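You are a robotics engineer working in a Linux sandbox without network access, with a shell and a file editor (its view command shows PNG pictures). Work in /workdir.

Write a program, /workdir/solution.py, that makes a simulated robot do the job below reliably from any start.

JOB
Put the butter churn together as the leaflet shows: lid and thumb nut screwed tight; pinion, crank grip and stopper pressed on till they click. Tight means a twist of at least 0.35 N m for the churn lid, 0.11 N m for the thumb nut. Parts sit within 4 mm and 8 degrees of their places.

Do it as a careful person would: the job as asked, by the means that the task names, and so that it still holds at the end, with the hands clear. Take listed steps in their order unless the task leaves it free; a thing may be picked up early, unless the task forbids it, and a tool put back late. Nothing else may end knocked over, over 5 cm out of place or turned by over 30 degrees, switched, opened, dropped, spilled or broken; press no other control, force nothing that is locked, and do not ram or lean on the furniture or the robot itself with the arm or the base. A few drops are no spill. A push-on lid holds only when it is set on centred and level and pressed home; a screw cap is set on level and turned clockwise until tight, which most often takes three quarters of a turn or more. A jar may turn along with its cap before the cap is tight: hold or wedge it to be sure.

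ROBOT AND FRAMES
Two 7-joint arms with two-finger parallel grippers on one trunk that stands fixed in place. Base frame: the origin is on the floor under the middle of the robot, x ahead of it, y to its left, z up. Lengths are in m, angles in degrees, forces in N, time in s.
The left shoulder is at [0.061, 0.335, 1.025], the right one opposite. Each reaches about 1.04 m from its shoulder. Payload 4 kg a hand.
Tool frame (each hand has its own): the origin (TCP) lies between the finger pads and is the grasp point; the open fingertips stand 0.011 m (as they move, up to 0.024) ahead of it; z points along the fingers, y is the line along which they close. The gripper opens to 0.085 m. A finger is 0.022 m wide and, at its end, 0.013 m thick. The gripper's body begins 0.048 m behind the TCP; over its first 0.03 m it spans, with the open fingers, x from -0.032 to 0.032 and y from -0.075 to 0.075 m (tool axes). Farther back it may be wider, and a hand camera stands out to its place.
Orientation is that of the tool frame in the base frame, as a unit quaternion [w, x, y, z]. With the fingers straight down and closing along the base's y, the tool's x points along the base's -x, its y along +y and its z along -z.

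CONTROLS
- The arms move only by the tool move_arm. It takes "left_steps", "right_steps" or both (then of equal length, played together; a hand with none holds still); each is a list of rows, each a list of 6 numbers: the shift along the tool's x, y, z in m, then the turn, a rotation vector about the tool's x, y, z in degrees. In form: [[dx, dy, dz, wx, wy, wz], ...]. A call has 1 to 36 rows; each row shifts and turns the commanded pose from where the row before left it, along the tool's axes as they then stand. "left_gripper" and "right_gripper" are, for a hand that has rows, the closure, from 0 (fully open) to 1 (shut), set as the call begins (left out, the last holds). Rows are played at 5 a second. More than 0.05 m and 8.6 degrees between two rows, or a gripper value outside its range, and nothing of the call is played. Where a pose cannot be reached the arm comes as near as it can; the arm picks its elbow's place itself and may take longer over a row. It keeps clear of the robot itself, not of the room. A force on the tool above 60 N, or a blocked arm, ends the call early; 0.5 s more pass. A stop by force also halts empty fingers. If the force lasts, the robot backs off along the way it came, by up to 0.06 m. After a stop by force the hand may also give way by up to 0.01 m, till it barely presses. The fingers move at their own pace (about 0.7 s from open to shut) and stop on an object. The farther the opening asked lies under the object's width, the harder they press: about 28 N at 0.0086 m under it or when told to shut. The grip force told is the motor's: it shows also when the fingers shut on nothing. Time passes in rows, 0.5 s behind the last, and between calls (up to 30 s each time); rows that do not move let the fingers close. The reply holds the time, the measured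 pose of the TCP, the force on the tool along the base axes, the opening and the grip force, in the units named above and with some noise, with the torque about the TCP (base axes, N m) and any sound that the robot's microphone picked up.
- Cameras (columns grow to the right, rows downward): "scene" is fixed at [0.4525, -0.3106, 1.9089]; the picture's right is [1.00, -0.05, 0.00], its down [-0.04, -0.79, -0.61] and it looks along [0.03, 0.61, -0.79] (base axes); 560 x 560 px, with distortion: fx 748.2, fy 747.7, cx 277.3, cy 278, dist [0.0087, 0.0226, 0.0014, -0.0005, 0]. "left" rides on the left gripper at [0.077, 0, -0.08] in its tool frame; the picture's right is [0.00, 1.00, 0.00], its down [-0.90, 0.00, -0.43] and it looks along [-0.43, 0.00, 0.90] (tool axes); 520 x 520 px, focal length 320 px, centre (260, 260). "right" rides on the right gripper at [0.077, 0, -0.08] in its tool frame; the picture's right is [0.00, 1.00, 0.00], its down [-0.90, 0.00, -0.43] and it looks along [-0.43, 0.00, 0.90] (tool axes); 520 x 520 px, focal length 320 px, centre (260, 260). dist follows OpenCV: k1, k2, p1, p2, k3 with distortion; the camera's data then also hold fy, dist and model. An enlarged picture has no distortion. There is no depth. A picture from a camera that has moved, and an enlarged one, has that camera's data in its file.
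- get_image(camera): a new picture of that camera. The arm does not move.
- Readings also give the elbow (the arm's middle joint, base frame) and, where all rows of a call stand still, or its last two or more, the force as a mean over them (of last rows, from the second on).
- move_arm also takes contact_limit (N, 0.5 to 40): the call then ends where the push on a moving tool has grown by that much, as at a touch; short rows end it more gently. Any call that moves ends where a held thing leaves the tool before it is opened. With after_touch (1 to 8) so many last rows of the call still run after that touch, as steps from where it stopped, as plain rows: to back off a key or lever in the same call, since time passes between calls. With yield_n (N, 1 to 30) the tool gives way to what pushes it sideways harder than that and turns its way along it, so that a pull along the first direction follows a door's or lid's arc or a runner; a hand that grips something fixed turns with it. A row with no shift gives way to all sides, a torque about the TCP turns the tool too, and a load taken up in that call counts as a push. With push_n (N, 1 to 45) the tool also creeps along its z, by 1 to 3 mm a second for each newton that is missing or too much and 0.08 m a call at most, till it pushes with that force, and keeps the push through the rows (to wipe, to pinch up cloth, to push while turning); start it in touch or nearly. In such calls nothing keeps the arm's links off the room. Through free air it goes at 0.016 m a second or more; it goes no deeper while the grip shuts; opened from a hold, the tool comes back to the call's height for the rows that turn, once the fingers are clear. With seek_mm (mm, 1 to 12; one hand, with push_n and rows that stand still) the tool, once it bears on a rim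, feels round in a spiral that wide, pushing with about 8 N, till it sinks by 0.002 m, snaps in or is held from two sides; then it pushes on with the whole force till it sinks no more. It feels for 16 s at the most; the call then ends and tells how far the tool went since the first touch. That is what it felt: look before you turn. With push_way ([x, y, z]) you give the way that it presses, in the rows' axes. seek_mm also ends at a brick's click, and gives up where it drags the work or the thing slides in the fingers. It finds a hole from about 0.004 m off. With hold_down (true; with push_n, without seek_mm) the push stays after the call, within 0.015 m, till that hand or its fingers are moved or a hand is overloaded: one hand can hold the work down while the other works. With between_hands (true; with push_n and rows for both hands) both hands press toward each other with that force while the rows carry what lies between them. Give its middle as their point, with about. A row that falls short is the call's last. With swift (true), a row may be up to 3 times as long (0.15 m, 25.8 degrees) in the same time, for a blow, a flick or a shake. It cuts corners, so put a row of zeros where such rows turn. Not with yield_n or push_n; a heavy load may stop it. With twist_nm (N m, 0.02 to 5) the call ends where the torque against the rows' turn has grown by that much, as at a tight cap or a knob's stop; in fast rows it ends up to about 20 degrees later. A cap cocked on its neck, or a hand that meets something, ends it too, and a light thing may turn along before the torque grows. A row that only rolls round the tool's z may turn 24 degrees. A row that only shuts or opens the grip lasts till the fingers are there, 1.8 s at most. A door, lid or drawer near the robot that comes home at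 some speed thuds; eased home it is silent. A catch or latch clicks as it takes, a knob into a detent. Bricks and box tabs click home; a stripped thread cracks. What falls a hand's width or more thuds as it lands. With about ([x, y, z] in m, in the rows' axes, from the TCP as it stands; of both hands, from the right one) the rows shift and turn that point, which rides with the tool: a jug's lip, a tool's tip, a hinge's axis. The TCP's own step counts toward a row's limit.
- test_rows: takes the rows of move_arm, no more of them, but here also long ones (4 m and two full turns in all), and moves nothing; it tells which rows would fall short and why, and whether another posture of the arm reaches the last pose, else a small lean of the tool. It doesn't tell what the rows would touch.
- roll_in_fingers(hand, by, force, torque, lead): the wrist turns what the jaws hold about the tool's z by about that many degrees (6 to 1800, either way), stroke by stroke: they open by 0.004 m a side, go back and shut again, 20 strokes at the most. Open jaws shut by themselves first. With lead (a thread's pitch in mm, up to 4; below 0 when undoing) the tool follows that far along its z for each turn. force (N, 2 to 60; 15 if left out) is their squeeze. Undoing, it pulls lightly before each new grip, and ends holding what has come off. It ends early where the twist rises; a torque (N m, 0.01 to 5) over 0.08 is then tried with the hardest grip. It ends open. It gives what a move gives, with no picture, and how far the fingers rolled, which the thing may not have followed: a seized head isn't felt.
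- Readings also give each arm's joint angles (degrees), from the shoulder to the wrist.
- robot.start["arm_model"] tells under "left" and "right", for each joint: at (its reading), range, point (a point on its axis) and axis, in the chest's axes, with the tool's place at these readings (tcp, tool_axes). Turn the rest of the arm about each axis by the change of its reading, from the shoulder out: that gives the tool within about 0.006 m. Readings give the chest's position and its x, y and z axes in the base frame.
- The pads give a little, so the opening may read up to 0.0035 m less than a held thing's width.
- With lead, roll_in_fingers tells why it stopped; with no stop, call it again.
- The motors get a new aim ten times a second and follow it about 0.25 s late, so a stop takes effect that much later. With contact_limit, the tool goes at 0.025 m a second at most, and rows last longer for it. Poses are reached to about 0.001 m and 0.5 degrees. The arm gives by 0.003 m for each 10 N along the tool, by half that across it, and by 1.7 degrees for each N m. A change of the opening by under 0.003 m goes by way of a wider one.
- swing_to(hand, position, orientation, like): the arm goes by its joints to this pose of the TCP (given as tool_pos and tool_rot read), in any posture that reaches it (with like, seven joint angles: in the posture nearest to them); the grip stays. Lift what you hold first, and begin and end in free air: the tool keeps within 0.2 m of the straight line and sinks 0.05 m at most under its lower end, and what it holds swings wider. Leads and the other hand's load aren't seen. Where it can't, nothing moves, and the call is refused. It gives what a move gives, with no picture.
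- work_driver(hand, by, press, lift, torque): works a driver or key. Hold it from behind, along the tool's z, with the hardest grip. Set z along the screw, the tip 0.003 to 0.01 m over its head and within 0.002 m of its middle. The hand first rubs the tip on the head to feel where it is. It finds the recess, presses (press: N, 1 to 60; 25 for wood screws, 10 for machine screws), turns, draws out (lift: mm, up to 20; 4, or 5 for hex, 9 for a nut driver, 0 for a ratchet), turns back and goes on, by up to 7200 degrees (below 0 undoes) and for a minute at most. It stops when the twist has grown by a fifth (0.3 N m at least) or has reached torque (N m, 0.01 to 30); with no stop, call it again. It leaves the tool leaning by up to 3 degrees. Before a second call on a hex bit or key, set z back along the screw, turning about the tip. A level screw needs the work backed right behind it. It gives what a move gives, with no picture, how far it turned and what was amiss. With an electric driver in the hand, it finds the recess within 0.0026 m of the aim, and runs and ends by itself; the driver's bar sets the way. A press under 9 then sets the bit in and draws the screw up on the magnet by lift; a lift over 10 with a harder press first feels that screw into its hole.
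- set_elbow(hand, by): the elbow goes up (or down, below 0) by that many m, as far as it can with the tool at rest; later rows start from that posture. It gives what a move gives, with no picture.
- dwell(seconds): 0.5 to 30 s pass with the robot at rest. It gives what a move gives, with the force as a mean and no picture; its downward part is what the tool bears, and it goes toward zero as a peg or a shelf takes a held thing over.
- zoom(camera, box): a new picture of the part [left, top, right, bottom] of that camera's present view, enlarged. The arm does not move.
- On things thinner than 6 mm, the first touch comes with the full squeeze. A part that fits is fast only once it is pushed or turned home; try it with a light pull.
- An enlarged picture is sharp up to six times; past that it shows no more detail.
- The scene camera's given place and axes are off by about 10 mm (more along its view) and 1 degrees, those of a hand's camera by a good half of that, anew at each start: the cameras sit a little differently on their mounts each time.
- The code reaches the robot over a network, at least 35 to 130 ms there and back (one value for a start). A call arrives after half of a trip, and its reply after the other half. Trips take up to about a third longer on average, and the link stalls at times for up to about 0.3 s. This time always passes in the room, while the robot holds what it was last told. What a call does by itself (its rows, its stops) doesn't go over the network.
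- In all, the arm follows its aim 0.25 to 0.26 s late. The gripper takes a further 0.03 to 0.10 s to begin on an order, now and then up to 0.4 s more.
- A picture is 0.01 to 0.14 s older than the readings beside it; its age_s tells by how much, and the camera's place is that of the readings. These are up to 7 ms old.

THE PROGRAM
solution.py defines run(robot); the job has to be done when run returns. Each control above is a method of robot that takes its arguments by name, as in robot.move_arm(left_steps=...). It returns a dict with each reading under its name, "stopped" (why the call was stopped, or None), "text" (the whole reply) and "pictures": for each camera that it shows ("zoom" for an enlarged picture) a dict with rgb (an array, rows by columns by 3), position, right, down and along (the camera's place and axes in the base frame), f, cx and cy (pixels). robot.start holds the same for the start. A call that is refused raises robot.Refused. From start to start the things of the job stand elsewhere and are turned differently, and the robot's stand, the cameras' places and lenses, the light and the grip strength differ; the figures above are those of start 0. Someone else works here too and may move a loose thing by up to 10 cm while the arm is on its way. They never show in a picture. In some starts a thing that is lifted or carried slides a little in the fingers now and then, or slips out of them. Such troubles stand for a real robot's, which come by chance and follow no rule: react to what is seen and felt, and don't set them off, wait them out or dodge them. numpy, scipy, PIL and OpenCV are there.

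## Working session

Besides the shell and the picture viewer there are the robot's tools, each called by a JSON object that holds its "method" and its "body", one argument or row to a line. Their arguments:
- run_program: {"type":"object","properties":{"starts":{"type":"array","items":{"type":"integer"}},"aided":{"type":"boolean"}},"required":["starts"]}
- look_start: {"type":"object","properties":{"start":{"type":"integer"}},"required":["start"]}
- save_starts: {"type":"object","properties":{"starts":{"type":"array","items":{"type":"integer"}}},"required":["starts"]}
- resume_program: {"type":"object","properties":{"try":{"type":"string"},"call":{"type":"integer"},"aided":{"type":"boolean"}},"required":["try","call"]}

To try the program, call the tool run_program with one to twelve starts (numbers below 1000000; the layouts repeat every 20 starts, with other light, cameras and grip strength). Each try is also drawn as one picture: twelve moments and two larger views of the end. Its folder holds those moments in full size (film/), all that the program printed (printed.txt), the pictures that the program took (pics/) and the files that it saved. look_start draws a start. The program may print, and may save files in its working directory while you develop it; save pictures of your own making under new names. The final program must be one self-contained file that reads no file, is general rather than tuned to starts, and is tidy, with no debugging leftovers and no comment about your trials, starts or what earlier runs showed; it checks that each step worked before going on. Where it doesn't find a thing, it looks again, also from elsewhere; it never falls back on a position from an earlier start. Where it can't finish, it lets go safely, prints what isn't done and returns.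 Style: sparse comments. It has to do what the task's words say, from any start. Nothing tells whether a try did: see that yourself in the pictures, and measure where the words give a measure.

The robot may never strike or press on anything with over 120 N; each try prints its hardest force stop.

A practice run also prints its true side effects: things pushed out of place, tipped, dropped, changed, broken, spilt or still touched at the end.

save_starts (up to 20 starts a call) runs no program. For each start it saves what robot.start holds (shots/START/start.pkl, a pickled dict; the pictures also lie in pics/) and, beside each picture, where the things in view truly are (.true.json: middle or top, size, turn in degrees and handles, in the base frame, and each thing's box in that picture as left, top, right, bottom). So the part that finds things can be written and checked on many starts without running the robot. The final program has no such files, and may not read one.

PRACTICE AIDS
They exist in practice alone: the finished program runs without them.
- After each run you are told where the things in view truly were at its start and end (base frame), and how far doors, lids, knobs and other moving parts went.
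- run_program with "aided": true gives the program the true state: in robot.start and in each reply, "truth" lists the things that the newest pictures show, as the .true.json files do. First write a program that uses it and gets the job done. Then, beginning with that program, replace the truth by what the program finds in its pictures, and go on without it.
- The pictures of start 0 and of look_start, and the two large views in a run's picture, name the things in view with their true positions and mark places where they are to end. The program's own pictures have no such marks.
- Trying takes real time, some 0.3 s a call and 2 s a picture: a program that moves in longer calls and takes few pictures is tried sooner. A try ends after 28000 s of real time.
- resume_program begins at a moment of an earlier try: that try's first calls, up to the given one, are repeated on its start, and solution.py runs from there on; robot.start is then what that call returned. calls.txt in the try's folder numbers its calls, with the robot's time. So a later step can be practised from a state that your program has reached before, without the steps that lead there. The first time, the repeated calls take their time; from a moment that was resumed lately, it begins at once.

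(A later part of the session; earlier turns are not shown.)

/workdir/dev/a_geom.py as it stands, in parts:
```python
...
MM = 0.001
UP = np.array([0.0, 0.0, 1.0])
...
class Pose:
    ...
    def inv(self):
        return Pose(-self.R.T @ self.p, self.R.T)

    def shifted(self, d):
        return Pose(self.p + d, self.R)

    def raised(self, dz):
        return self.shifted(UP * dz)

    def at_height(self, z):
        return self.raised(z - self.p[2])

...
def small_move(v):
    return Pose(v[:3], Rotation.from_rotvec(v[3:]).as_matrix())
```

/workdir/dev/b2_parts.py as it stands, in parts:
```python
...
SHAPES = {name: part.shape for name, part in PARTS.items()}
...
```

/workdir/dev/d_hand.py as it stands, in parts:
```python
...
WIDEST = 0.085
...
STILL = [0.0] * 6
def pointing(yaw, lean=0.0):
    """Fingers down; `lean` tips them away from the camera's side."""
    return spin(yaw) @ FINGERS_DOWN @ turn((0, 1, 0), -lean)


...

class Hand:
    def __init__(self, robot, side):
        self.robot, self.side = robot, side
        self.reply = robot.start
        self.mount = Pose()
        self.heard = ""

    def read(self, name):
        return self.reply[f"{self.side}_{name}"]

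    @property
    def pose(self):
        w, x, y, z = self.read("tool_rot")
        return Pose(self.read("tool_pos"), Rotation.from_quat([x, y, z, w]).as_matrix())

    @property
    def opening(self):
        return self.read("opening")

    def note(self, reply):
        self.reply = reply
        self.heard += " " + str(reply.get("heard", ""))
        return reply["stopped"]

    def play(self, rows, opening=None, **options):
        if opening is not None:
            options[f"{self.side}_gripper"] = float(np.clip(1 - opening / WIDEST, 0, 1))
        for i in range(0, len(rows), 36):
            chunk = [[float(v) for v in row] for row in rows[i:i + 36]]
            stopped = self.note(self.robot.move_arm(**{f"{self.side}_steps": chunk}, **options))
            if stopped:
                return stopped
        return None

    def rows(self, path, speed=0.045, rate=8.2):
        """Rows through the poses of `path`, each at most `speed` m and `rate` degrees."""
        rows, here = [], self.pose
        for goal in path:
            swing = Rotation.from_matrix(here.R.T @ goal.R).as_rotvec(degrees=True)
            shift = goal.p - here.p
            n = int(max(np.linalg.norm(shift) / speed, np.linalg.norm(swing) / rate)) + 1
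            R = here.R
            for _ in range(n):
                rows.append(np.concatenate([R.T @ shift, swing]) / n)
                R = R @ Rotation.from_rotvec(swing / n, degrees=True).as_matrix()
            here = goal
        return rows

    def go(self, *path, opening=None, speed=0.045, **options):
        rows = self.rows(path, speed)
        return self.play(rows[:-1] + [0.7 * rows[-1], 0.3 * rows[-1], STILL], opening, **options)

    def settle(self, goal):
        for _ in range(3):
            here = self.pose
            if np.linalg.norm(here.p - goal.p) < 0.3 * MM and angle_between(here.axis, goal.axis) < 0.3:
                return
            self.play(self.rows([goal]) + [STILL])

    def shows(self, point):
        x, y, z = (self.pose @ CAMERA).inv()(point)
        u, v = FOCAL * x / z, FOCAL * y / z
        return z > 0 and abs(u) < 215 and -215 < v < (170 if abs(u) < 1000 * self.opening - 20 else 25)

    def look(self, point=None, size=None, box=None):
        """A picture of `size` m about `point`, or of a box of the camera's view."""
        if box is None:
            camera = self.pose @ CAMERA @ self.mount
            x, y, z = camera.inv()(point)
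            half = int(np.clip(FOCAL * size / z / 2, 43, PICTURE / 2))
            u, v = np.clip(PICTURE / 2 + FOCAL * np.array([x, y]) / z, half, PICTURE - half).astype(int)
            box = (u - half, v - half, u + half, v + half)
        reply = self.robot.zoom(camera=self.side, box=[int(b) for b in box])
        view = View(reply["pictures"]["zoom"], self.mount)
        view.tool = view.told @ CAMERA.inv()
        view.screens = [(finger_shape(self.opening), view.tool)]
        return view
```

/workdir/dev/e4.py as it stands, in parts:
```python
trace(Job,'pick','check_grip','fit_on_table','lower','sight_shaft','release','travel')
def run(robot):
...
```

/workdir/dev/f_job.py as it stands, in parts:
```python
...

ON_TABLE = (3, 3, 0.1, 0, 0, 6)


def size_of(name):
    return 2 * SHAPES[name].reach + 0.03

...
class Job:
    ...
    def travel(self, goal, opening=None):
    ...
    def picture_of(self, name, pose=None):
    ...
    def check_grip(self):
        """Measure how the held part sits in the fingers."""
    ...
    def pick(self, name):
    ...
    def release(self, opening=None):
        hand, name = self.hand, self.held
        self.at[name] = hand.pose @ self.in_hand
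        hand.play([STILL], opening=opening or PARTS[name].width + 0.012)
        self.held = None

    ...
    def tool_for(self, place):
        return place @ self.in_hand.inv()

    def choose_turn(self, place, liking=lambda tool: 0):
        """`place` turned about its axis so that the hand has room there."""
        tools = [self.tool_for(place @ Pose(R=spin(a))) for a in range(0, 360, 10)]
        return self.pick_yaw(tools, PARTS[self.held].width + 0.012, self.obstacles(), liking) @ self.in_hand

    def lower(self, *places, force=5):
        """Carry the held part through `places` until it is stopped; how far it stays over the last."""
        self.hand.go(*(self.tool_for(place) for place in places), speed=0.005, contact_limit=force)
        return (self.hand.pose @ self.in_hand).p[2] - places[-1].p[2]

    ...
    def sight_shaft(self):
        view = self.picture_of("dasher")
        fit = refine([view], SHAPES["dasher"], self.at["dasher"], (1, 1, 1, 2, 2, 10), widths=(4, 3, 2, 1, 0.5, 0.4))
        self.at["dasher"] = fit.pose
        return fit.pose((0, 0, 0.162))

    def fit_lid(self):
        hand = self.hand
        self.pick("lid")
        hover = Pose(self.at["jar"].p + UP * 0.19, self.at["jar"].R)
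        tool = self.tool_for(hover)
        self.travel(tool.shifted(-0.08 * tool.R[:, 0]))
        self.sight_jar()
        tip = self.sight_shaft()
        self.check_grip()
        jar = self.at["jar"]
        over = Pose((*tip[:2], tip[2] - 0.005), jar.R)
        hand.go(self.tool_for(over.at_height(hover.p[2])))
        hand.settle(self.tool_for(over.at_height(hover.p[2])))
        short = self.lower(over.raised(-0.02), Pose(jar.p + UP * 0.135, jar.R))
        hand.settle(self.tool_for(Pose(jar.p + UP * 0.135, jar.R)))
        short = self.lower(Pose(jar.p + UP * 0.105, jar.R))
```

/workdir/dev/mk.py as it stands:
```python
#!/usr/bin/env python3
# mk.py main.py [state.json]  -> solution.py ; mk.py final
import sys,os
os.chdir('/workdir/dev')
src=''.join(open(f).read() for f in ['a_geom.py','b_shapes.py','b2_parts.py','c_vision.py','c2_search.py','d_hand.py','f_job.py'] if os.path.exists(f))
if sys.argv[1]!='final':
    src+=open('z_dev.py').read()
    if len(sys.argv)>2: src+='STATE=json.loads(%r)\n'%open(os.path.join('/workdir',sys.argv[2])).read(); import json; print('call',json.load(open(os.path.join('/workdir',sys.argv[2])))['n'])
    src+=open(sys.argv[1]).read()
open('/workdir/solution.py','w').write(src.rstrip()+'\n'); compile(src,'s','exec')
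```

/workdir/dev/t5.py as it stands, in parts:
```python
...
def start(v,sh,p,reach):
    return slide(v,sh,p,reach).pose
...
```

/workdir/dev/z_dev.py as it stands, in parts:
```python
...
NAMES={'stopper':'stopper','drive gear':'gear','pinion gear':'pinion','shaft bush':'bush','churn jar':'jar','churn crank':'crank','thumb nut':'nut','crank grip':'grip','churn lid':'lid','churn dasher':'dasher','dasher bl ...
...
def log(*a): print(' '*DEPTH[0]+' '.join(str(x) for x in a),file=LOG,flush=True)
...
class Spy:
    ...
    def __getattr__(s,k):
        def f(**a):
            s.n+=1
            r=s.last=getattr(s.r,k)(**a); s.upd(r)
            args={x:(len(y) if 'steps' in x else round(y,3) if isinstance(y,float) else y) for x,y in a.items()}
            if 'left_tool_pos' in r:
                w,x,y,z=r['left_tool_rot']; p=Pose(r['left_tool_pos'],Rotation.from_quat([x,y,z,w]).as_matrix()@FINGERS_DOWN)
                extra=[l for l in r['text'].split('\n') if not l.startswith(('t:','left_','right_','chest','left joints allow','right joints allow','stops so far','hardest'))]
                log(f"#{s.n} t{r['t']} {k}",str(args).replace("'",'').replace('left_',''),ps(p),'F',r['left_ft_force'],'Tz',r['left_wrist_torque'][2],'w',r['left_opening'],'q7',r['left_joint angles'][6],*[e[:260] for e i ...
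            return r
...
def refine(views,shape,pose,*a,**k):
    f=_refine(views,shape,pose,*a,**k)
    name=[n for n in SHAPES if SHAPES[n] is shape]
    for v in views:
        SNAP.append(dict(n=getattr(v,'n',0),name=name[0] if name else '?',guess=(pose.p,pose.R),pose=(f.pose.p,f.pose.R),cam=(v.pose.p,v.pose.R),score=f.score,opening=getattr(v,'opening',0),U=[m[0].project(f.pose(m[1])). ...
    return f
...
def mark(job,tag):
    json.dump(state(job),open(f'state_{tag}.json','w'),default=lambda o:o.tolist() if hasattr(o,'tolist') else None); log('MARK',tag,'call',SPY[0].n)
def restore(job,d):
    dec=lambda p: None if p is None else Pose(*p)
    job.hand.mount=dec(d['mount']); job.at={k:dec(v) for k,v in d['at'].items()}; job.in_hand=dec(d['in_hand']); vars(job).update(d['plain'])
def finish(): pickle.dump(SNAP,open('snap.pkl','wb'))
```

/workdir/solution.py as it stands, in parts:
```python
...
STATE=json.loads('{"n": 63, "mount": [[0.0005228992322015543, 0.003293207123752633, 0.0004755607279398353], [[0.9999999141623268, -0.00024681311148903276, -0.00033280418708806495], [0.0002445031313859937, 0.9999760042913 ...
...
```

```bash
cd /workdir && cat > dev/e5.py <<'E'
def run(robot):
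    robot=Spy(robot,STATE['n']); job=Job(robot); restore(job,STATE); hand=job.hand
    try:
        log(robot.start['text']); log(list(robot.start))
        s=hand.play([[0,0,0,0,0,15]]*16, push_n=15, twist_nm=0.5)
        for k in range(10):
            s=hand.play([[0,0,0,0,0,5]]*4, push_n=20, twist_nm=0.5)
            log([l for l in robot.last['text'].split('\n') if 'left joints allow' in l], robot.last['left_wrist_torque'],robot.last['left_joint angles'],robot.last['left_elbow'])
            if s: break
        hand.note(robot.dwell(seconds=1))
        hand.look(box=(0,0,520,520))
    finally: finish()
E
dev/mk.py e5.py runs/009_start2/state_lid_on.json
```

```text
call 63
```

{"method": "resume_program", "body": {
  "try": "runs/009_start2",
  "call": 63,
  "aided": true
}}

```text
start 2: the program ran to its end; ended at 100 s after 8 calls; force stops 1, the hardest at 60 N; side effects: churn lid is still touched; picture: runs/011_start2/film.png
truly, at the start (base frame, m): churn jar middle [0.533, 0.497, 0.802], turned -62.0 degrees; churn dasher middle [0.475, 0.668, 0.829], turned 35.0 degrees; shaft bush middle [0.375, 0.423, 0.75], turned 69.0 degrees; drive gear middle [0.305, 0.639, 0.752], turned 49.0 degrees; churn crank middle [0.527, 0.314, 0.756], turned -18.0 degrees; churn lid middle [0.735, 0.368, 0.782], turned -18.0 degrees; pinion gear middle [0.352, 0.524, 0.75], turned 44.0 degrees; thumb nut middle [0.601, 0.357, 0.751], turned 57.0 degrees; crank grip middle [0.585, 0.256, 0.762], turned 69.0 degrees; stopper middle [0.275, 0.698, 0.754], turned 52.0 degrees; dasher block middle [0.475, 0.668, 0.754], turned 35.0 degrees
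truly, at the end (base frame, m): churn jar middle [0.54, 0.495, 0.803], turned -66.0 degrees; churn dasher middle [0.551, 0.471, 0.828], turned 7.0 degrees; shaft bush middle [0.375, 0.423, 0.75], turned 69.0 degrees; drive gear middle [0.305, 0.639, 0.752], turned 49.0 degrees; churn crank middle [0.527, 0.314, 0.756], turned -18.0 degrees; churn lid middle [0.551, 0.471, 0.896], turned -25.0 degrees; pinion gear middle [0.352, 0.524, 0.75], turned 44.0 degrees; thumb nut middle [0.601, 0.357, 0.751], turned 57.0 degrees; crank grip middle [0.585, 0.256, 0.762], turned 69.0 degrees; stopper middle [0.275, 0.698, 0.754], turned 52.0 degrees; churn leaflet middle [0.826, 0.624, 0.873], turned -35.0 degrees
```

```bash
cd /workdir && cat runs/011_start2/log.txt | cut -c1-500
```

```text
t: 84.9
left_tool_pos: [0.5443, 0.4742, 0.9017]
left_tool_rot: [0.001, 0.518, 0.855, -0.002]
left_ft_force: [-0.6, 0.3, -2.9]
left_wrist_torque: [0.01, -0.11, 0.03]
left_opening: 0.0298
left_finger_force: 27.0
left_joint angles: [-2.5, 35.1, 23.4, 87.5, -15.5, 60.6, -87.9]
left_elbow: [0.3029, 0.3456, 1.3675]
right_tool_pos: [0.2793, -0.0999, 1.1494]
right_tool_rot: [0.0, 0.0, 1.0, 0.0]
right_ft_force: [-1.2, -0.2, 1.1]
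right_wrist_torque: [0.01, -0.01, 0.03]
right_opening: 0.0851
right_finger_force: 0.0
right_joint angles: [45.9, 0.5, -0.2, 87.0, 0.0, 92.4, 133.9]
right_elbow: [0.0642, -0.3308, 1.4447]
left joints allow a turn about the tool's z of: [320.0, -120.0]
chest position: [0.0001, 0.0, 1.0248]
chest axes: [[1.0, 0.0, 0.0], [0.0, 1.0, 0.0], [0.0, 0.0, 1.0]]
stopped in row 5 (left hand): the force on the tool changed by as much as was asked; the commanded pose now lies on the row's line, as far along as the tool got
['stopped', 'text', 't', 'left_tool_pos', 'left_tool_rot', 'left_ft_force', 'left_wrist_torque', 'left_opening', 'left_finger_force', 'left_joint angles', 'left_elbow', 'right_tool_pos', 'right_tool_rot', 'right_ft_force', 'right_wrist_torque', 'right_opening', 'right_finger_force', 'right_joint angles', 'right_elbow', "left joints allow a turn about the tool's z of", 'chest position', 'chest axes', 'stopped in row 5 (left hand)', 'truth', 'pictures', 'arm_model']
#64 t91.8 move_arm {steps: 16, push_n: 15, twist_nm: 0.5} (544.5,472.3,896.9 yaw 57.6 tilt 0.3) F [-5.7, -3.8, 13.7] Tz 0.08 w 0.0298 q7 117.5
#65 t93.2 move_arm {steps: 4, push_n: 20, twist_nm: 0.5} (545.2,473.0,895.2 yaw 37.8 tilt 0.2) F [-7.0, -2.8, 18.0] Tz 0.11 w 0.0297 q7 134.4
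["left joints allow a turn about the tool's z of: [60.0, -360.0]"] [0.2, 0.15, 0.11] [-41.1, 42.2, -42.8, 86.0, 30.3, 64.0, 134.4] [0.2662, 0.5225, 1.3386]
#66 t94.5 move_arm {steps: 4, push_n: 20, twist_nm: 0.5} (545.1,473.2,894.9 yaw 17.9 tilt 0.0) F [-5.9, -2.3, 16.5] Tz 0.08 w 0.0297 q7 151.4
["left joints allow a turn about the tool's z of: [40.0, -360.0]"] [0.22, 0.23, 0.08] [-43.3, 43.8, -47.6, 86.1, 34.2, 65.4, 151.4] [0.2651, 0.5329, 1.3342]
#67 t96.0 move_arm {steps: 4, push_n: 20, twist_nm: 0.5} (545.2,473.4,894.7 yaw -2.1 tilt 0.2) F [-6.0, -0.5, 16.7] Tz 0.05 w 0.0297 q7 168.5
["left joints allow a turn about the tool's z of: [20.0, -360.0]"] [0.09, 0.2, 0.05] [-45.5, 45.7, -52.4, 86.2, 37.9, 67.0, 168.5] [0.263, 0.5485, 1.3241]
#68 t97.3 move_arm {steps: 4, push_n: 20, twist_nm: 0.5} (545.2,473.7,894.3 yaw -22.1 tilt 0.2) F [-4.9, -0.3, 16.2] Tz 0.05 w 0.0297 q7 176.7
["left joints allow a turn about the tool's z of: [0.0, -360.0]"] [0.03, 0.25, 0.05] [-51.9, 56.9, -73.7, 85.9, 55.0, 78.5, 176.7] [0.2695, 0.6109, 1.2589]
#69 t98.6 move_arm {steps: 4, push_n: 20, twist_nm: 0.5} (550.7,471.1,894.5 yaw -34.0 tilt 0.3) F [-0.2, -3.1, 0.5] Tz -0.01 w 0.0297 q7 176.6 left hand out of reach, approached as far as the arm can: row 3 (row 3: joint 6, 7 at its end (1 is at the shoulder); short by 0.0 m and 2.0 degrees) stopped in row 4 (left hand): the force on the tool passed its limit at 60 N (the readings are from after the stop); the commanded pose is now the measured one
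["left joints allow a turn about the tool's z of: [0.0, -360.0]"] [-0.01, 0.03, -0.01] [-50.5, 79.0, -105.3, 84.9, 79.8, 105.7, 176.6] [0.3105, 0.657, 1.1102]
#70 t100.2 dwell {seconds: 1} (550.7,470.9,894.4 yaw -34.0 tilt 0.3) F [-0.4, -2.9, 0.3] Tz 0.0 w 0.0297 q7 176.5
```

```bash
cd /workdir
cat > dev/e5.py <<'E'
def run(robot):
    robot=Spy(robot,STATE['n']); job=Job(robot); restore(job,STATE); hand=job.hand
    try:
        p0=hand.pose
        s=hand.play([[0,0,0,0,0,15]]*12, push_n=12, twist_nm=0.5)
        p1=hand.pose
        hand.play([STILL],opening=0.045)
        hand.go(p1.raised(0.075))
        hand.play([[0,0,0,0,0,-22.5]]*8+[STILL])
        q=Pose(p1.p,p0.R)
        hand.go(q.raised(0.02))
        hand.look(box=(0,0,520,520))
        hand.go(q,speed=0.01,contact_limit=8)
        hand.play([STILL],opening=0)
        s=hand.play([[0,0,0,0,0,15]]*10, push_n=20, twist_nm=0.5)
        for k in range(8):
            s=hand.play([[0,0,0,0,0,3]]*4, push_n=25, twist_nm=0.6)
            if s or robot.last['left_joint angles'][6]>140: break
        hand.note(robot.dwell(seconds=1))
        hand.look(box=(0,0,520,520))
    finally: finish()
E
dev/mk.py e5.py runs/009_start2/state_lid_on.json
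```

```text
call 63
```

{"method": "resume_program", "body": {
  "try": "runs/009_start2",
  "call": 63,
  "aided": true
}}

```text
start 2: the program ran to its end; ended at 119 s after 19 calls; force stops 0; side effects: churn lid is still touched; picture: runs/012_start2/film.png
truly, at the start (base frame, m): churn jar middle [0.533, 0.497, 0.802], turned -62.0 degrees; churn dasher middle [0.475, 0.668, 0.829], turned 35.0 degrees; shaft bush middle [0.375, 0.423, 0.75], turned 69.0 degrees; drive gear middle [0.305, 0.639, 0.752], turned 49.0 degrees; churn crank middle [0.527, 0.314, 0.756], turned -18.0 degrees; churn lid middle [0.735, 0.368, 0.782], turned -18.0 degrees; pinion gear middle [0.352, 0.524, 0.75], turned 44.0 degrees; thumb nut middle [0.601, 0.357, 0.751], turned 57.0 degrees; crank grip middle [0.585, 0.256, 0.762], turned 69.0 degrees; stopper middle [0.275, 0.698, 0.754], turned 52.0 degrees; dasher block middle [0.475, 0.668, 0.754], turned 35.0 degrees
truly, at the end (base frame, m): churn jar middle [0.558, 0.496, 0.802], turned -110.0 degrees; churn dasher middle [0.549, 0.472, 0.828], turned -38.0 degrees; shaft bush middle [0.375, 0.423, 0.75], turned 69.0 degrees; drive gear middle [0.305, 0.639, 0.752], turned 49.0 degrees; churn crank middle [0.527, 0.314, 0.756], turned -18.0 degrees; churn lid middle [0.549, 0.471, 0.895], turned -111.0 degrees; pinion gear middle [0.352, 0.524, 0.75], turned 44.0 degrees; thumb nut middle [0.601, 0.357, 0.751], turned 57.0 degrees; crank grip middle [0.585, 0.256, 0.762], turned 69.0 degrees; stopper middle [0.275, 0.698, 0.754], turned 52.0 degrees; dasher block middle [0.475, 0.669, 0.754], turned 35.0 degrees; churn leaflet middle [0.826, 0.624, 0.873], turned -35.0 degrees
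```

```bash
cd /workdir && cat runs/012_start2/log.txt | cut -c1-500
```

```text
#64 t90.1 move_arm {steps: 12, push_n: 12, twist_nm: 0.5} (545.9,472.1,898.8 yaw 117.9 tilt 0.3) F [-2.6, -2.7, 9.0] Tz 0.07 w 0.0298 q7 66.3
#65 t92.1 move_arm {steps: 1, gripper: 0.471} (545.9,472.0,898.9 yaw 117.9 tilt 0.3) F [0.8, -0.2, 0.3] Tz -0.01 w 0.0456 q7 66.3
#66 t93.5 move_arm {steps: 4} (545.7,474.1,967.3 yaw 117.9 tilt 0.3) F [0.6, 0.0, -0.5] Tz 0.0 w 0.0456 q7 68.4
#67 t96.8 move_arm {steps: 9} (545.5,474.0,966.7 yaw -62.3 tilt 0.5) F [0.2, 0.2, -0.8] Tz 0.01 w 0.0456 q7 -62.2
#68 t98.1 move_arm {steps: 4} (546.1,473.5,918.6 yaw -62.3 tilt 0.4) F [-0.3, 0.5, -0.8] Tz 0.0 w 0.0456 q7 -59.5
#70 t99.8 move_arm {steps: 4, contact_limit: 8} (545.3,471.2,898.9 yaw -62.7 tilt 0.3) F [-0.4, -0.5, 0.6] Tz 0.02 w 0.0456 q7 -58.6
#71 t101.0 move_arm {steps: 1, gripper: 1.0} (545.9,471.6,899.3 yaw -62.7 tilt 0.2) F [2.4, 0.7, 0.0] Tz 0.02 w 0.0304 q7 -58.5
#72 t105.5 move_arm {steps: 10, push_n: 20, twist_nm: 0.5} (543.9,473.3,894.1 yaw 147.8 tilt 0.0) F [-6.2, 1.5, 18.3] Tz 0.11 w 0.0298 q7 69.4
#73 t106.8 move_arm {steps: 4, push_n: 25, twist_nm: 0.6} (544.2,473.5,893.9 yaw 135.7 tilt 0.0) F [-7.2, 0.7, 25.1] Tz 0.09 w 0.0298 q7 79.6
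#74 t108.2 move_arm {steps: 4, push_n: 25, twist_nm: 0.6} (544.5,473.6,894.0 yaw 124.2 tilt 0.0) F [-6.9, 1.9, 24.6] Tz 0.42 w 0.0298 q7 89.1
#75 t109.6 move_arm {steps: 4, push_n: 25, twist_nm: 0.6} (545.6,472.6,893.6 yaw 111.8 tilt 0.0) F [-3.9, -0.2, 23.3] Tz 0.21 w 0.0293 q7 99.3
#76 t111.7 move_arm {steps: 4, push_n: 25, twist_nm: 0.6} (545.6,472.3,893.4 yaw 100.7 tilt 0.2) F [-2.6, -0.7, 23.9] Tz 0.66 w 0.0293 q7 108.6
#77 t113.1 move_arm {steps: 4, push_n: 25, twist_nm: 0.6} (547.4,471.4,893.6 yaw 88.9 tilt 0.2) F [-1.2, -1.4, 24.3] Tz 0.71 w 0.0293 q7 118.1
#78 t114.5 move_arm {steps: 4, push_n: 25, twist_nm: 0.6} (547.5,470.4,893.4 yaw 76.5 tilt 0.2) F [-1.5, -2.7, 24.1] Tz 0.61 w 0.0293 q7 128.3
#79 t115.8 move_arm {steps: 4, push_n: 25, twist_nm: 0.6} (547.4,470.5,893.4 yaw 64.6 tilt 0.2) F [-2.5, -2.7, 24.4] Tz 0.76 w 0.0293 q7 138.2
#80 t117.2 move_arm {steps: 4, push_n: 25, twist_nm: 0.6} (548.4,470.9,893.7 yaw 52.8 tilt 0.5) F [-0.1, -2.1, 25.4] Tz 0.76 w 0.0293 q7 148.0
#81 t118.7 dwell {seconds: 1} (548.4,470.9,893.7 yaw 52.6 tilt 0.4) F [-1.0, -1.2, 25.7] Tz 0.69 w 0.0293 q7 148.1
```

```bash
cd /workdir
cat > dev/e6.py <<'E'
def run(robot):
    robot=Spy(robot,STATE['n']); job=Job(robot); restore(job,STATE); hand=job.hand
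    try:
        hand.go(Pose((0.5,0.45,1.0),pointing(-40)))
        for k in range(8): hand.play([[0,0,0.005*(-1)**k,0,0,0],STILL])
        for k in range(6): hand.play([[0,0,0.0001*(-1)**k,0,0,0],STILL])
        for k in range(6): hand.play([[0,0,0.004*(-1)**k,0,0,0]]*3,contact_limit=5)
        for k in range(2): hand.play([STILL]*3)
        for k in range(6): hand.play([[0.0005,0,0,0,0,0],STILL])
        for k in range(3): hand.play([[0,0,0,0,0,0]]*2,push_n=3)
    finally: finish()
E
dev/mk.py e6.py runs/009_start2/state_dasher.json
```

```text
call 42
```

{"method": "resume_program", "body": {
  "try": "runs/009_start2",
  "call": 42,
  "aided": true
}}

```text
start 2: the program ran to its end; ended at 91 s after 32 calls; force stops 0; side effects: none; picture: runs/013_start2/film.png
truly, at the start (base frame, m): churn jar middle [0.533, 0.497, 0.802], turned -62.0 degrees; churn dasher middle [0.475, 0.668, 0.829], turned 35.0 degrees; shaft bush middle [0.375, 0.423, 0.75], turned 69.0 degrees; drive gear middle [0.305, 0.639, 0.752], turned 49.0 degrees; churn crank middle [0.527, 0.314, 0.756], turned -18.0 degrees; churn lid middle [0.735, 0.368, 0.782], turned -18.0 degrees; pinion gear middle [0.352, 0.524, 0.75], turned 44.0 degrees; thumb nut middle [0.601, 0.357, 0.751], turned 57.0 degrees; crank grip middle [0.585, 0.256, 0.762], turned 69.0 degrees; stopper middle [0.275, 0.698, 0.754], turned 52.0 degrees; dasher block middle [0.475, 0.668, 0.754], turned 35.0 degrees
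truly, at the end (base frame, m): churn jar middle [0.533, 0.497, 0.802], turned -62.0 degrees; churn dasher middle [0.545, 0.473, 0.828], turned 10.0 degrees; shaft bush middle [0.375, 0.423, 0.75], turned 69.0 degrees; drive gear middle [0.305, 0.639, 0.752], turned 49.0 degrees; churn crank middle [0.527, 0.314, 0.756], turned -18.0 degrees; churn lid middle [0.735, 0.368, 0.782], turned -18.0 degrees; pinion gear middle [0.352, 0.524, 0.75], turned 44.0 degrees; thumb nut middle [0.601, 0.357, 0.751], turned 57.0 degrees; crank grip middle [0.585, 0.256, 0.762], turned 69.0 degrees; stopper middle [0.275, 0.698, 0.754], turned 52.0 degrees; dasher block middle [0.475, 0.669, 0.754], turned 35.0 degrees; churn leaflet middle [0.826, 0.624, 0.873], turned -35.0 degrees
```

```bash
cd /workdir && cat runs/013_start2/log.txt | cut -c1-300
```

```text
#43 t59.9 move_arm {steps: 4} (498.6,450.7,1000.2 yaw -39.6 tilt 0.4) F [0.1, -0.2, 0.2] Tz 0.02 w 0.0298 q7 -113.4
#44 t60.9 move_arm {steps: 2} (498.8,450.6,994.9 yaw -39.5 tilt 0.3) F [0.9, 0.1, 0.4] Tz -0.01 w 0.0298 q7 -113.2
#45 t61.9 move_arm {steps: 2} (499.0,450.6,1000.3 yaw -39.5 tilt 0.3) F [-0.4, 0.7, -0.6] Tz 0.0 w 0.0298 q7 -113.4
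#46 t62.8 move_arm {steps: 2} (499.0,450.6,995.5 yaw -39.5 tilt 0.3) F [0.3, -0.3, 0.1] Tz 0.0 w 0.0298 q7 -113.3
#47 t63.8 move_arm {steps: 2} (498.9,450.4,1001.1 yaw -39.5 tilt 0.4) F [0.1, -0.1, -0.5] Tz 0.01 w 0.0298 q7 -113.4
#48 t64.7 move_arm {steps: 2} (498.9,450.5,995.5 yaw -39.5 tilt 0.3) F [0.3, 0.3, -0.2] Tz -0.02 w 0.0298 q7 -113.2
#49 t65.7 move_arm {steps: 2} (499.0,450.5,1000.6 yaw -39.5 tilt 0.4) F [-0.5, 0.6, 0.5] Tz 0.04 w 0.0298 q7 -113.4
#50 t66.7 move_arm {steps: 2} (499.1,450.4,995.4 yaw -39.5 tilt 0.3) F [0.4, 0.6, 0.9] Tz 0.0 w 0.0298 q7 -113.3
#51 t67.6 move_arm {steps: 2} (498.9,450.3,1000.2 yaw -39.5 tilt 0.3) F [0.7, -0.1, -0.2] Tz 0.01 w 0.0298 q7 -113.4
#52 t68.6 move_arm {steps: 2} (498.8,450.3,1000.0 yaw -39.5 tilt 0.3) F [0.0, 0.2, 0.6] Tz 0.02 w 0.0298 q7 -113.4
#53 t69.5 move_arm {steps: 2} (498.8,450.3,1000.0 yaw -39.5 tilt 0.3) F [0.9, 0.2, 0.8] Tz -0.01 w 0.0298 q7 -113.4
#54 t70.5 move_arm {steps: 2} (498.8,450.3,1000.0 yaw -39.5 tilt 0.3) F [0.4, -0.1, -0.6] Tz 0.0 w 0.0298 q7 -113.4
#55 t71.5 move_arm {steps: 2} (498.8,450.3,1000.0 yaw -39.5 tilt 0.3) F [0.2, 0.0, 0.1] Tz 0.04 w 0.0298 q7 -113.4
#56 t72.4 move_arm {steps: 2} (498.8,450.3,1000.0 yaw -39.5 tilt 0.3) F [0.7, 0.7, 0.2] Tz -0.02 w 0.0298 q7 -113.4
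#57 t73.4 move_arm {steps: 2} (498.8,450.3,1000.0 yaw -39.5 tilt 0.3) F [-0.8, -0.2, -0.9] Tz 0.0 w 0.0298 q7 -113.4
#58 t74.6 move_arm {steps: 3, contact_limit: 5} (499.0,449.4,988.3 yaw -39.5 tilt 0.2) F [-0.2, 1.1, -0.1] Tz -0.01 w 0.0298 q7 -113.1
#59 t75.7 move_arm {steps: 3, contact_limit: 5} (499.0,449.5,1000.4 yaw -39.5 tilt 0.4) F [-0.3, -0.2, 0.4] Tz 0.01 w 0.0298 q7 -113.5
#60 t76.9 move_arm {steps: 3, contact_limit: 5} (499.1,449.8,988.3 yaw -39.5 tilt 0.2) F [-0.3, -0.6, -0.4] Tz 0.02 w 0.0298 q7 -113.1
#61 t78.0 move_arm {steps: 3, contact_limit: 5} (499.5,449.5,1000.7 yaw -39.5 tilt 0.4) F [-0.5, -1.1, 0.1] Tz 0.0 w 0.0298 q7 -113.5
#62 t79.2 move_arm {steps: 3, contact_limit: 5} (498.9,450.3,988.5 yaw -39.5 tilt 0.2) F [0.4, -0.2, -0.5] Tz -0.01 w 0.0298 q7 -113.0
#63 t80.4 move_arm {steps: 3, contact_limit: 5} (499.1,450.2,1000.6 yaw -39.5 tilt 0.4) F [-0.2, -0.1, 0.6] Tz 0.01 w 0.0298 q7 -113.4
#64 t81.5 move_arm {steps: 3} (499.0,450.3,1000.3 yaw -39.5 tilt 0.3) F [0.0, 0.0, -0.7] Tz 0.01 w 0.0298 q7 -113.4
#65 t82.7 move_arm {steps: 3} (499.0,450.3,1000.4 yaw -39.5 tilt 0.3) F [0.3, 0.4, -0.1] Tz 0.01 w 0.0298 q7 -113.4
#66 t83.7 move_arm {steps: 2} (499.0,450.3,1000.3 yaw -39.5 tilt 0.3) F [1.0, 0.4, 0.4] Tz 0.01 w 0.0298 q7 -113.4
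#67 t84.6 move_arm {steps: 2} (499.0,450.3,1000.3 yaw -39.5 tilt 0.3) F [-0.9, -0.4, -0.9] Tz 0.03 w 0.0298 q7 -113.4
#68 t85.6 move_arm {steps: 2} (498.6,451.2,1000.4 yaw -39.5 tilt 0.3) F [-0.1, -0.1, -0.9] Tz 0.0 w 0.0298 q7 -113.3
#69 t86.5 move_arm {steps: 2} (497.9,450.6,1000.4 yaw -39.5 tilt 0.3) F [0.1, 0.3, 0.5] Tz 0.0 w 0.0298 q7 -113.3
#70 t87.5 move_arm {steps: 2} (497.2,451.6,1000.6 yaw -39.5 tilt 0.3) F [-0.5, -0.6, 0.0] Tz 0.0 w 0.0298 q7 -113.2
#71 t88.5 move_arm {steps: 2} (497.2,451.6,1000.6 yaw -39.5 tilt 0.3) F [0.1, 0.3, 0.8] Tz 0.01 w 0.0298 q7 -113.2
#72 t89.4 move_arm {steps: 2, push_n: 3} (497.4,451.9,998.0 yaw -39.5 tilt 0.2) F [-0.3, -0.1, -0.6] Tz -0.02 w 0.0298 q7 -113.1
#73 t90.4 move_arm {steps: 2, push_n: 3} (497.5,451.8,995.8 yaw -39.5 tilt 0.3) F [-0.3, -0.8, 0.8] Tz -0.04 w 0.0298 q7 -113.0
#74 t91.3 move_arm {steps: 2, push_n: 3} (497.8,451.9,992.9 yaw -39.5 tilt 0.3) F [0.0, -0.3, 0.5] Tz -0.04 w 0.0298 q7 -112.9
```

```bash
cd /workdir
python3 - <<'E'
s=open('dev/d_hand.py').read()
a=s.index('class Hand:'); b=s.index('    def shows(self')
s=s[:a]+'''class Hand:
    """One arm. Rows count from the commanded pose, so `aim` keeps an estimate of it."""

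    def __init__(self, robot, side):
        self.robot, self.side = robot, side
        self.reply = robot.start
        self.aim = self.pose
        self.mount = Pose()
        self.heard = ""

    def read(self, name):
        return self.reply[f"{self.side}_{name}"]

    @property
    def pose(self):
        w, x, y, z = self.read("tool_rot")
        return Pose(self.read("tool_pos"), Rotation.from_quat([x, y, z, w]).as_matrix())

    @property
    def opening(self):
        return self.read("opening")

    def note(self, reply):
        self.reply = reply
        self.heard += " " + str(reply.get("heard", ""))
        return reply["stopped"]

    def play(self, rows, opening=None, **options):
        if opening is not None:
            options[f"{self.side}_gripper"] = float(np.clip(1 - opening / WIDEST, 0, 1))
        for i in range(0, len(rows), 36):
            chunk = np.array(rows[i:i + 36], float)
            stopped = self.note(self.robot.move_arm(**{f"{self.side}_steps": chunk.tolist()}, **options))
            if chunk.any() or "push_n" in options:
                self.follow(chunk)
            if stopped:
                return stopped
        return None

    def follow(self, rows):
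        for row in rows:
            self.aim = self.aim @ small_move(np.concatenate([row[:3], np.radians(row[3:])]))
        off = self.aim.inv() @ self.pose
        error = np.concatenate([off.p, Rotation.from_matrix(off.R).as_rotvec()])
        large = np.abs(error) > np.repeat([2 * MM, np.radians(1.2)], 3)
        self.aim = self.aim @ small_move(error * np.where(large, 1, 0.25))

    def rows(self, path, speed=0.045, rate=8.2):
        """Rows through the poses of `path`, each at most `speed` m and `rate` degrees."""
        rows, here = [], self.aim
        for goal in path:
            swing = Rotation.from_matrix(here.R.T @ goal.R).as_rotvec(degrees=True)
            shift = goal.p - here.p
            n = int(max(np.linalg.norm(shift) / speed, np.linalg.norm(swing) / rate)) + 1
            R = here.R
            for _ in range(n):
                rows.append(np.concatenate([R.T @ shift, swing]) / n)
                R = R @ Rotation.from_rotvec(swing / n, degrees=True).as_matrix()
            here = goal
        return rows

    def go(self, *path, opening=None, speed=0.045, **options):
        rows = self.rows(path, speed)
        return self.play(rows[:-1] + [0.7 * rows[-1], 0.3 * rows[-1], STILL], opening, **options)

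    def press(self, force, rows=(STILL,) * 5, **options):
        return self.play(list(rows), push_n=float(force), push_way=(self.aim.R.T @ -UP).tolist(), **options)

'''+s[b:]
open('dev/d_hand.py','w').write(s)

s=open('dev/f_job.py').read()
import re
s=re.sub(r'.*hand\.settle\(.*\n','',s)
s+='''
    def screw_lid(self):
        hand = self.hand
        start = hand.pose
        hand.press(12, [[0, 0, 0, 0, 0, 15]] * 12, twist_nm=0.4)
        end = hand.pose
        self.release(0.045)
        hand.go(end.raised(0.08))
        hand.play([[0, 0, 0, 0, 0, -22.5]] * 8)
        again = Pose(end.p, start.R)
        hand.go(again.raised(0.015))
        hand.go(again, speed=0.01, contact_limit=8)
        hand.play([STILL], opening=0)
        self.held, self.in_hand = "lid", hand.pose.inv() @ self.at["lid"]
        hand.press(20, [[0, 0, 0, 0, 0, 15]] * 11, twist_nm=0.4)
        for _ in range(12):
            hand.press(25, [[0, 0, 0, 0, 0, 1.5]] * 3 + [STILL] * 3)
            if hand.read("wrist_torque")[2] > 0.5:
                break
        self.release(0.045)
        hand.go(hand.pose.raised(0.08))

    def sight(self, name, freedom=(3, 3, 0.3, 0.2, 0.2, 6)):
        view = self.picture_of(name)
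        fit = refine([view], SHAPES[name], self.at[name], freedom, widths=(4, 2.5, 1.5, 0.8, 0.4, 0.3))
        self.at[name] = fit.pose
        return fit

    def seat(self, name):
        if name == "grip":
            return self.at["crank"] @ Pose(np.array([60, 0, 12]) * MM)
        return self.at["lid"] @ Pose(np.array(SEATS[name][0]) * MM)

    def set_on(self, name):
        hand = self.hand
        self.pick(name)
        entry = SEATS[name][1] * MM
        seat = self.seat(name)
        if name != "crank":
            seat = self.choose_turn(seat)
        tool = self.tool_for(seat.raised(entry + 0.03))
        self.travel(tool.shifted(-0.03 * tool.R[:, 0]))
        self.sight("lid")
        if name == "grip":
            self.sight("crank")
        self.check_grip()
        seat = Pose(self.seat(name).p, seat.R)
        over = seat.raised(entry + 0.005)
        if name == "bush":
            over.p[:2] = self.sight_shaft()[:2]
        hand.go(self.tool_for(over.raised(0.02)), self.tool_for(over), speed=0.02)
        self.lower(over.raised(-0.012), seat.raised(-0.003))
        return seat

    def gap(self, seat):
        return (self.hand.pose @ self.in_hand).p[2] - seat.p[2]

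    def leave(self, name):
        self.release()
        self.hand.go(self.hand.pose.raised(0.06))
        self.sight(name, (1, 1, 2, 1, 1, 5 if SHAPES[name].period else 0))
'''
s=s.replace('''ON_TABLE = (3, 3, 0.1, 0, 0, 6)
''','''ON_TABLE = (3, 3, 0.1, 0, 0, 6)
SEATS = {"bush": ((0, 0, 20.7), 37), "pinion": ((0, 0, 41.5), 16.5), "gear": ((36.5, 0, 41.5), 43.5),
         "crank": ((36.5, 0, 66.5), 18.5), "nut": ((36.5, 0, 78.5), 6.5), "grip": ((60, 0, 12), 20),
         "stopper": ((-33, 0, 18.7), 10)}
''')
s=s.replace("        hand.go(self.tool_for(over.at_height(hover.p[2])))\n","        hand.go(self.tool_for(over.at_height(hover.p[2])))\n")
open('dev/f_job.py','w').write(s)
s=open('dev/z_dev.py').read()
s=s.replace("'release','travel')","'release','travel','sight','set_on','gap','leave','screw_lid')")
s=s.replace("args={x:(len(y) if 'steps' in x else round(y,3) if isinstance(y,float) else y) for x,y in a.items()}","args={x:(len(y) if 'steps' in x else round(y,3) if isinstance(y,float) else y) for x,y in a.items() if x!='push_way'}")
s+='''
def tr(*names):
    for t in SPY[0].truth.values():
        if NAMES.get(t['name']) in names: log('TRUTH',t['name'],t['centre'],t['yaw'],t['foot_top_z'],t['size'] if 'size' in t else '')
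'''
open('dev/z_dev.py','w').write(s)
E
cat > dev/e7.py <<'E'
def run(robot):
    robot=Spy(robot,STATE['n']); job=Job(robot); restore(job,STATE); hand=job.hand
    try:
        job.screw_lid(); job.sight('lid',(3,3,2,0.2,0.2,20)); tr('lid','jar'); mark(job,'lid')
        seat=job.set_on('bush'); hand.press(10); job.gap(seat); job.leave('bush'); tr('bush','dasher'); mark(job,'bush')
        seat=job.set_on('pinion'); mark(job,'pinion_on')
        for f in (6,10,14,18,22,26,30,35,40):
            hand.press(f); job.gap(seat)
            if 'click' in hand.heard: break
        job.leave('pinion'); tr('pinion'); mark(job,'pinion')
        seat=job.set_on('gear'); hand.press(8); job.gap(seat); job.leave('gear'); tr('gear'); mark(job,'gear')
        seat=job.set_on('crank'); hand.press(6); job.gap(seat); job.leave('crank'); tr('crank'); mark(job,'crank')
        seat=job.set_on('nut'); hand.press(6); job.gap(seat); mark(job,'nut_on')
    finally: finish()
E
dev/mk.py e7.py runs/009_start2/state_lid_on.json
```

```text
call 63
```

{"method": "resume_program", "body": {
  "try": "runs/009_start2",
  "call": 63,
  "aided": true
}}

```text
start 2: the program ran to its end; ended at 254 s after 105 calls; force stops 0; side effects: churn nut is still touched; picture: runs/014_start2/film.png
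truly, at the start (base frame, m): churn jar middle [0.533, 0.497, 0.802], turned -62.0 degrees; churn dasher middle [0.475, 0.668, 0.829], turned 35.0 degrees; shaft bush middle [0.375, 0.423, 0.75], turned 69.0 degrees; drive gear middle [0.305, 0.639, 0.752], turned 49.0 degrees; churn crank middle [0.527, 0.314, 0.756], turned -18.0 degrees; churn lid middle [0.735, 0.368, 0.782], turned -18.0 degrees; pinion gear middle [0.352, 0.524, 0.75], turned 44.0 degrees; thumb nut middle [0.601, 0.357, 0.751], turned 57.0 degrees; crank grip middle [0.585, 0.256, 0.762], turned 69.0 degrees; stopper middle [0.275, 0.698, 0.754], turned 52.0 degrees; dasher block middle [0.475, 0.668, 0.754], turned 35.0 degrees
truly, at the end (base frame, m): churn jar middle [0.536, 0.497, 0.803], turned -64.0 degrees; churn dasher middle [0.548, 0.473, 0.828], turned 8.0 degrees; shaft bush middle [0.548, 0.473, 0.883], turned 39.0 degrees; drive gear middle [0.567, 0.443, 0.906], turned -6.0 degrees; churn crank middle [0.582, 0.416, 0.932], turned -60.0 degrees; churn lid middle [0.548, 0.473, 0.896], turned -58.0 degrees; pinion gear middle [0.548, 0.473, 0.904], turned 1.0 degrees; thumb nut middle [0.567, 0.442, 0.949], turned -80.0 degrees; crank grip middle [0.585, 0.256, 0.762], turned 69.0 degrees; stopper middle [0.275, 0.698, 0.754], turned 52.0 degrees; dasher block middle [0.475, 0.669, 0.754], turned 35.0 degrees; churn leaflet middle [0.826, 0.624, 0.873], turned -35.0 degrees
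```

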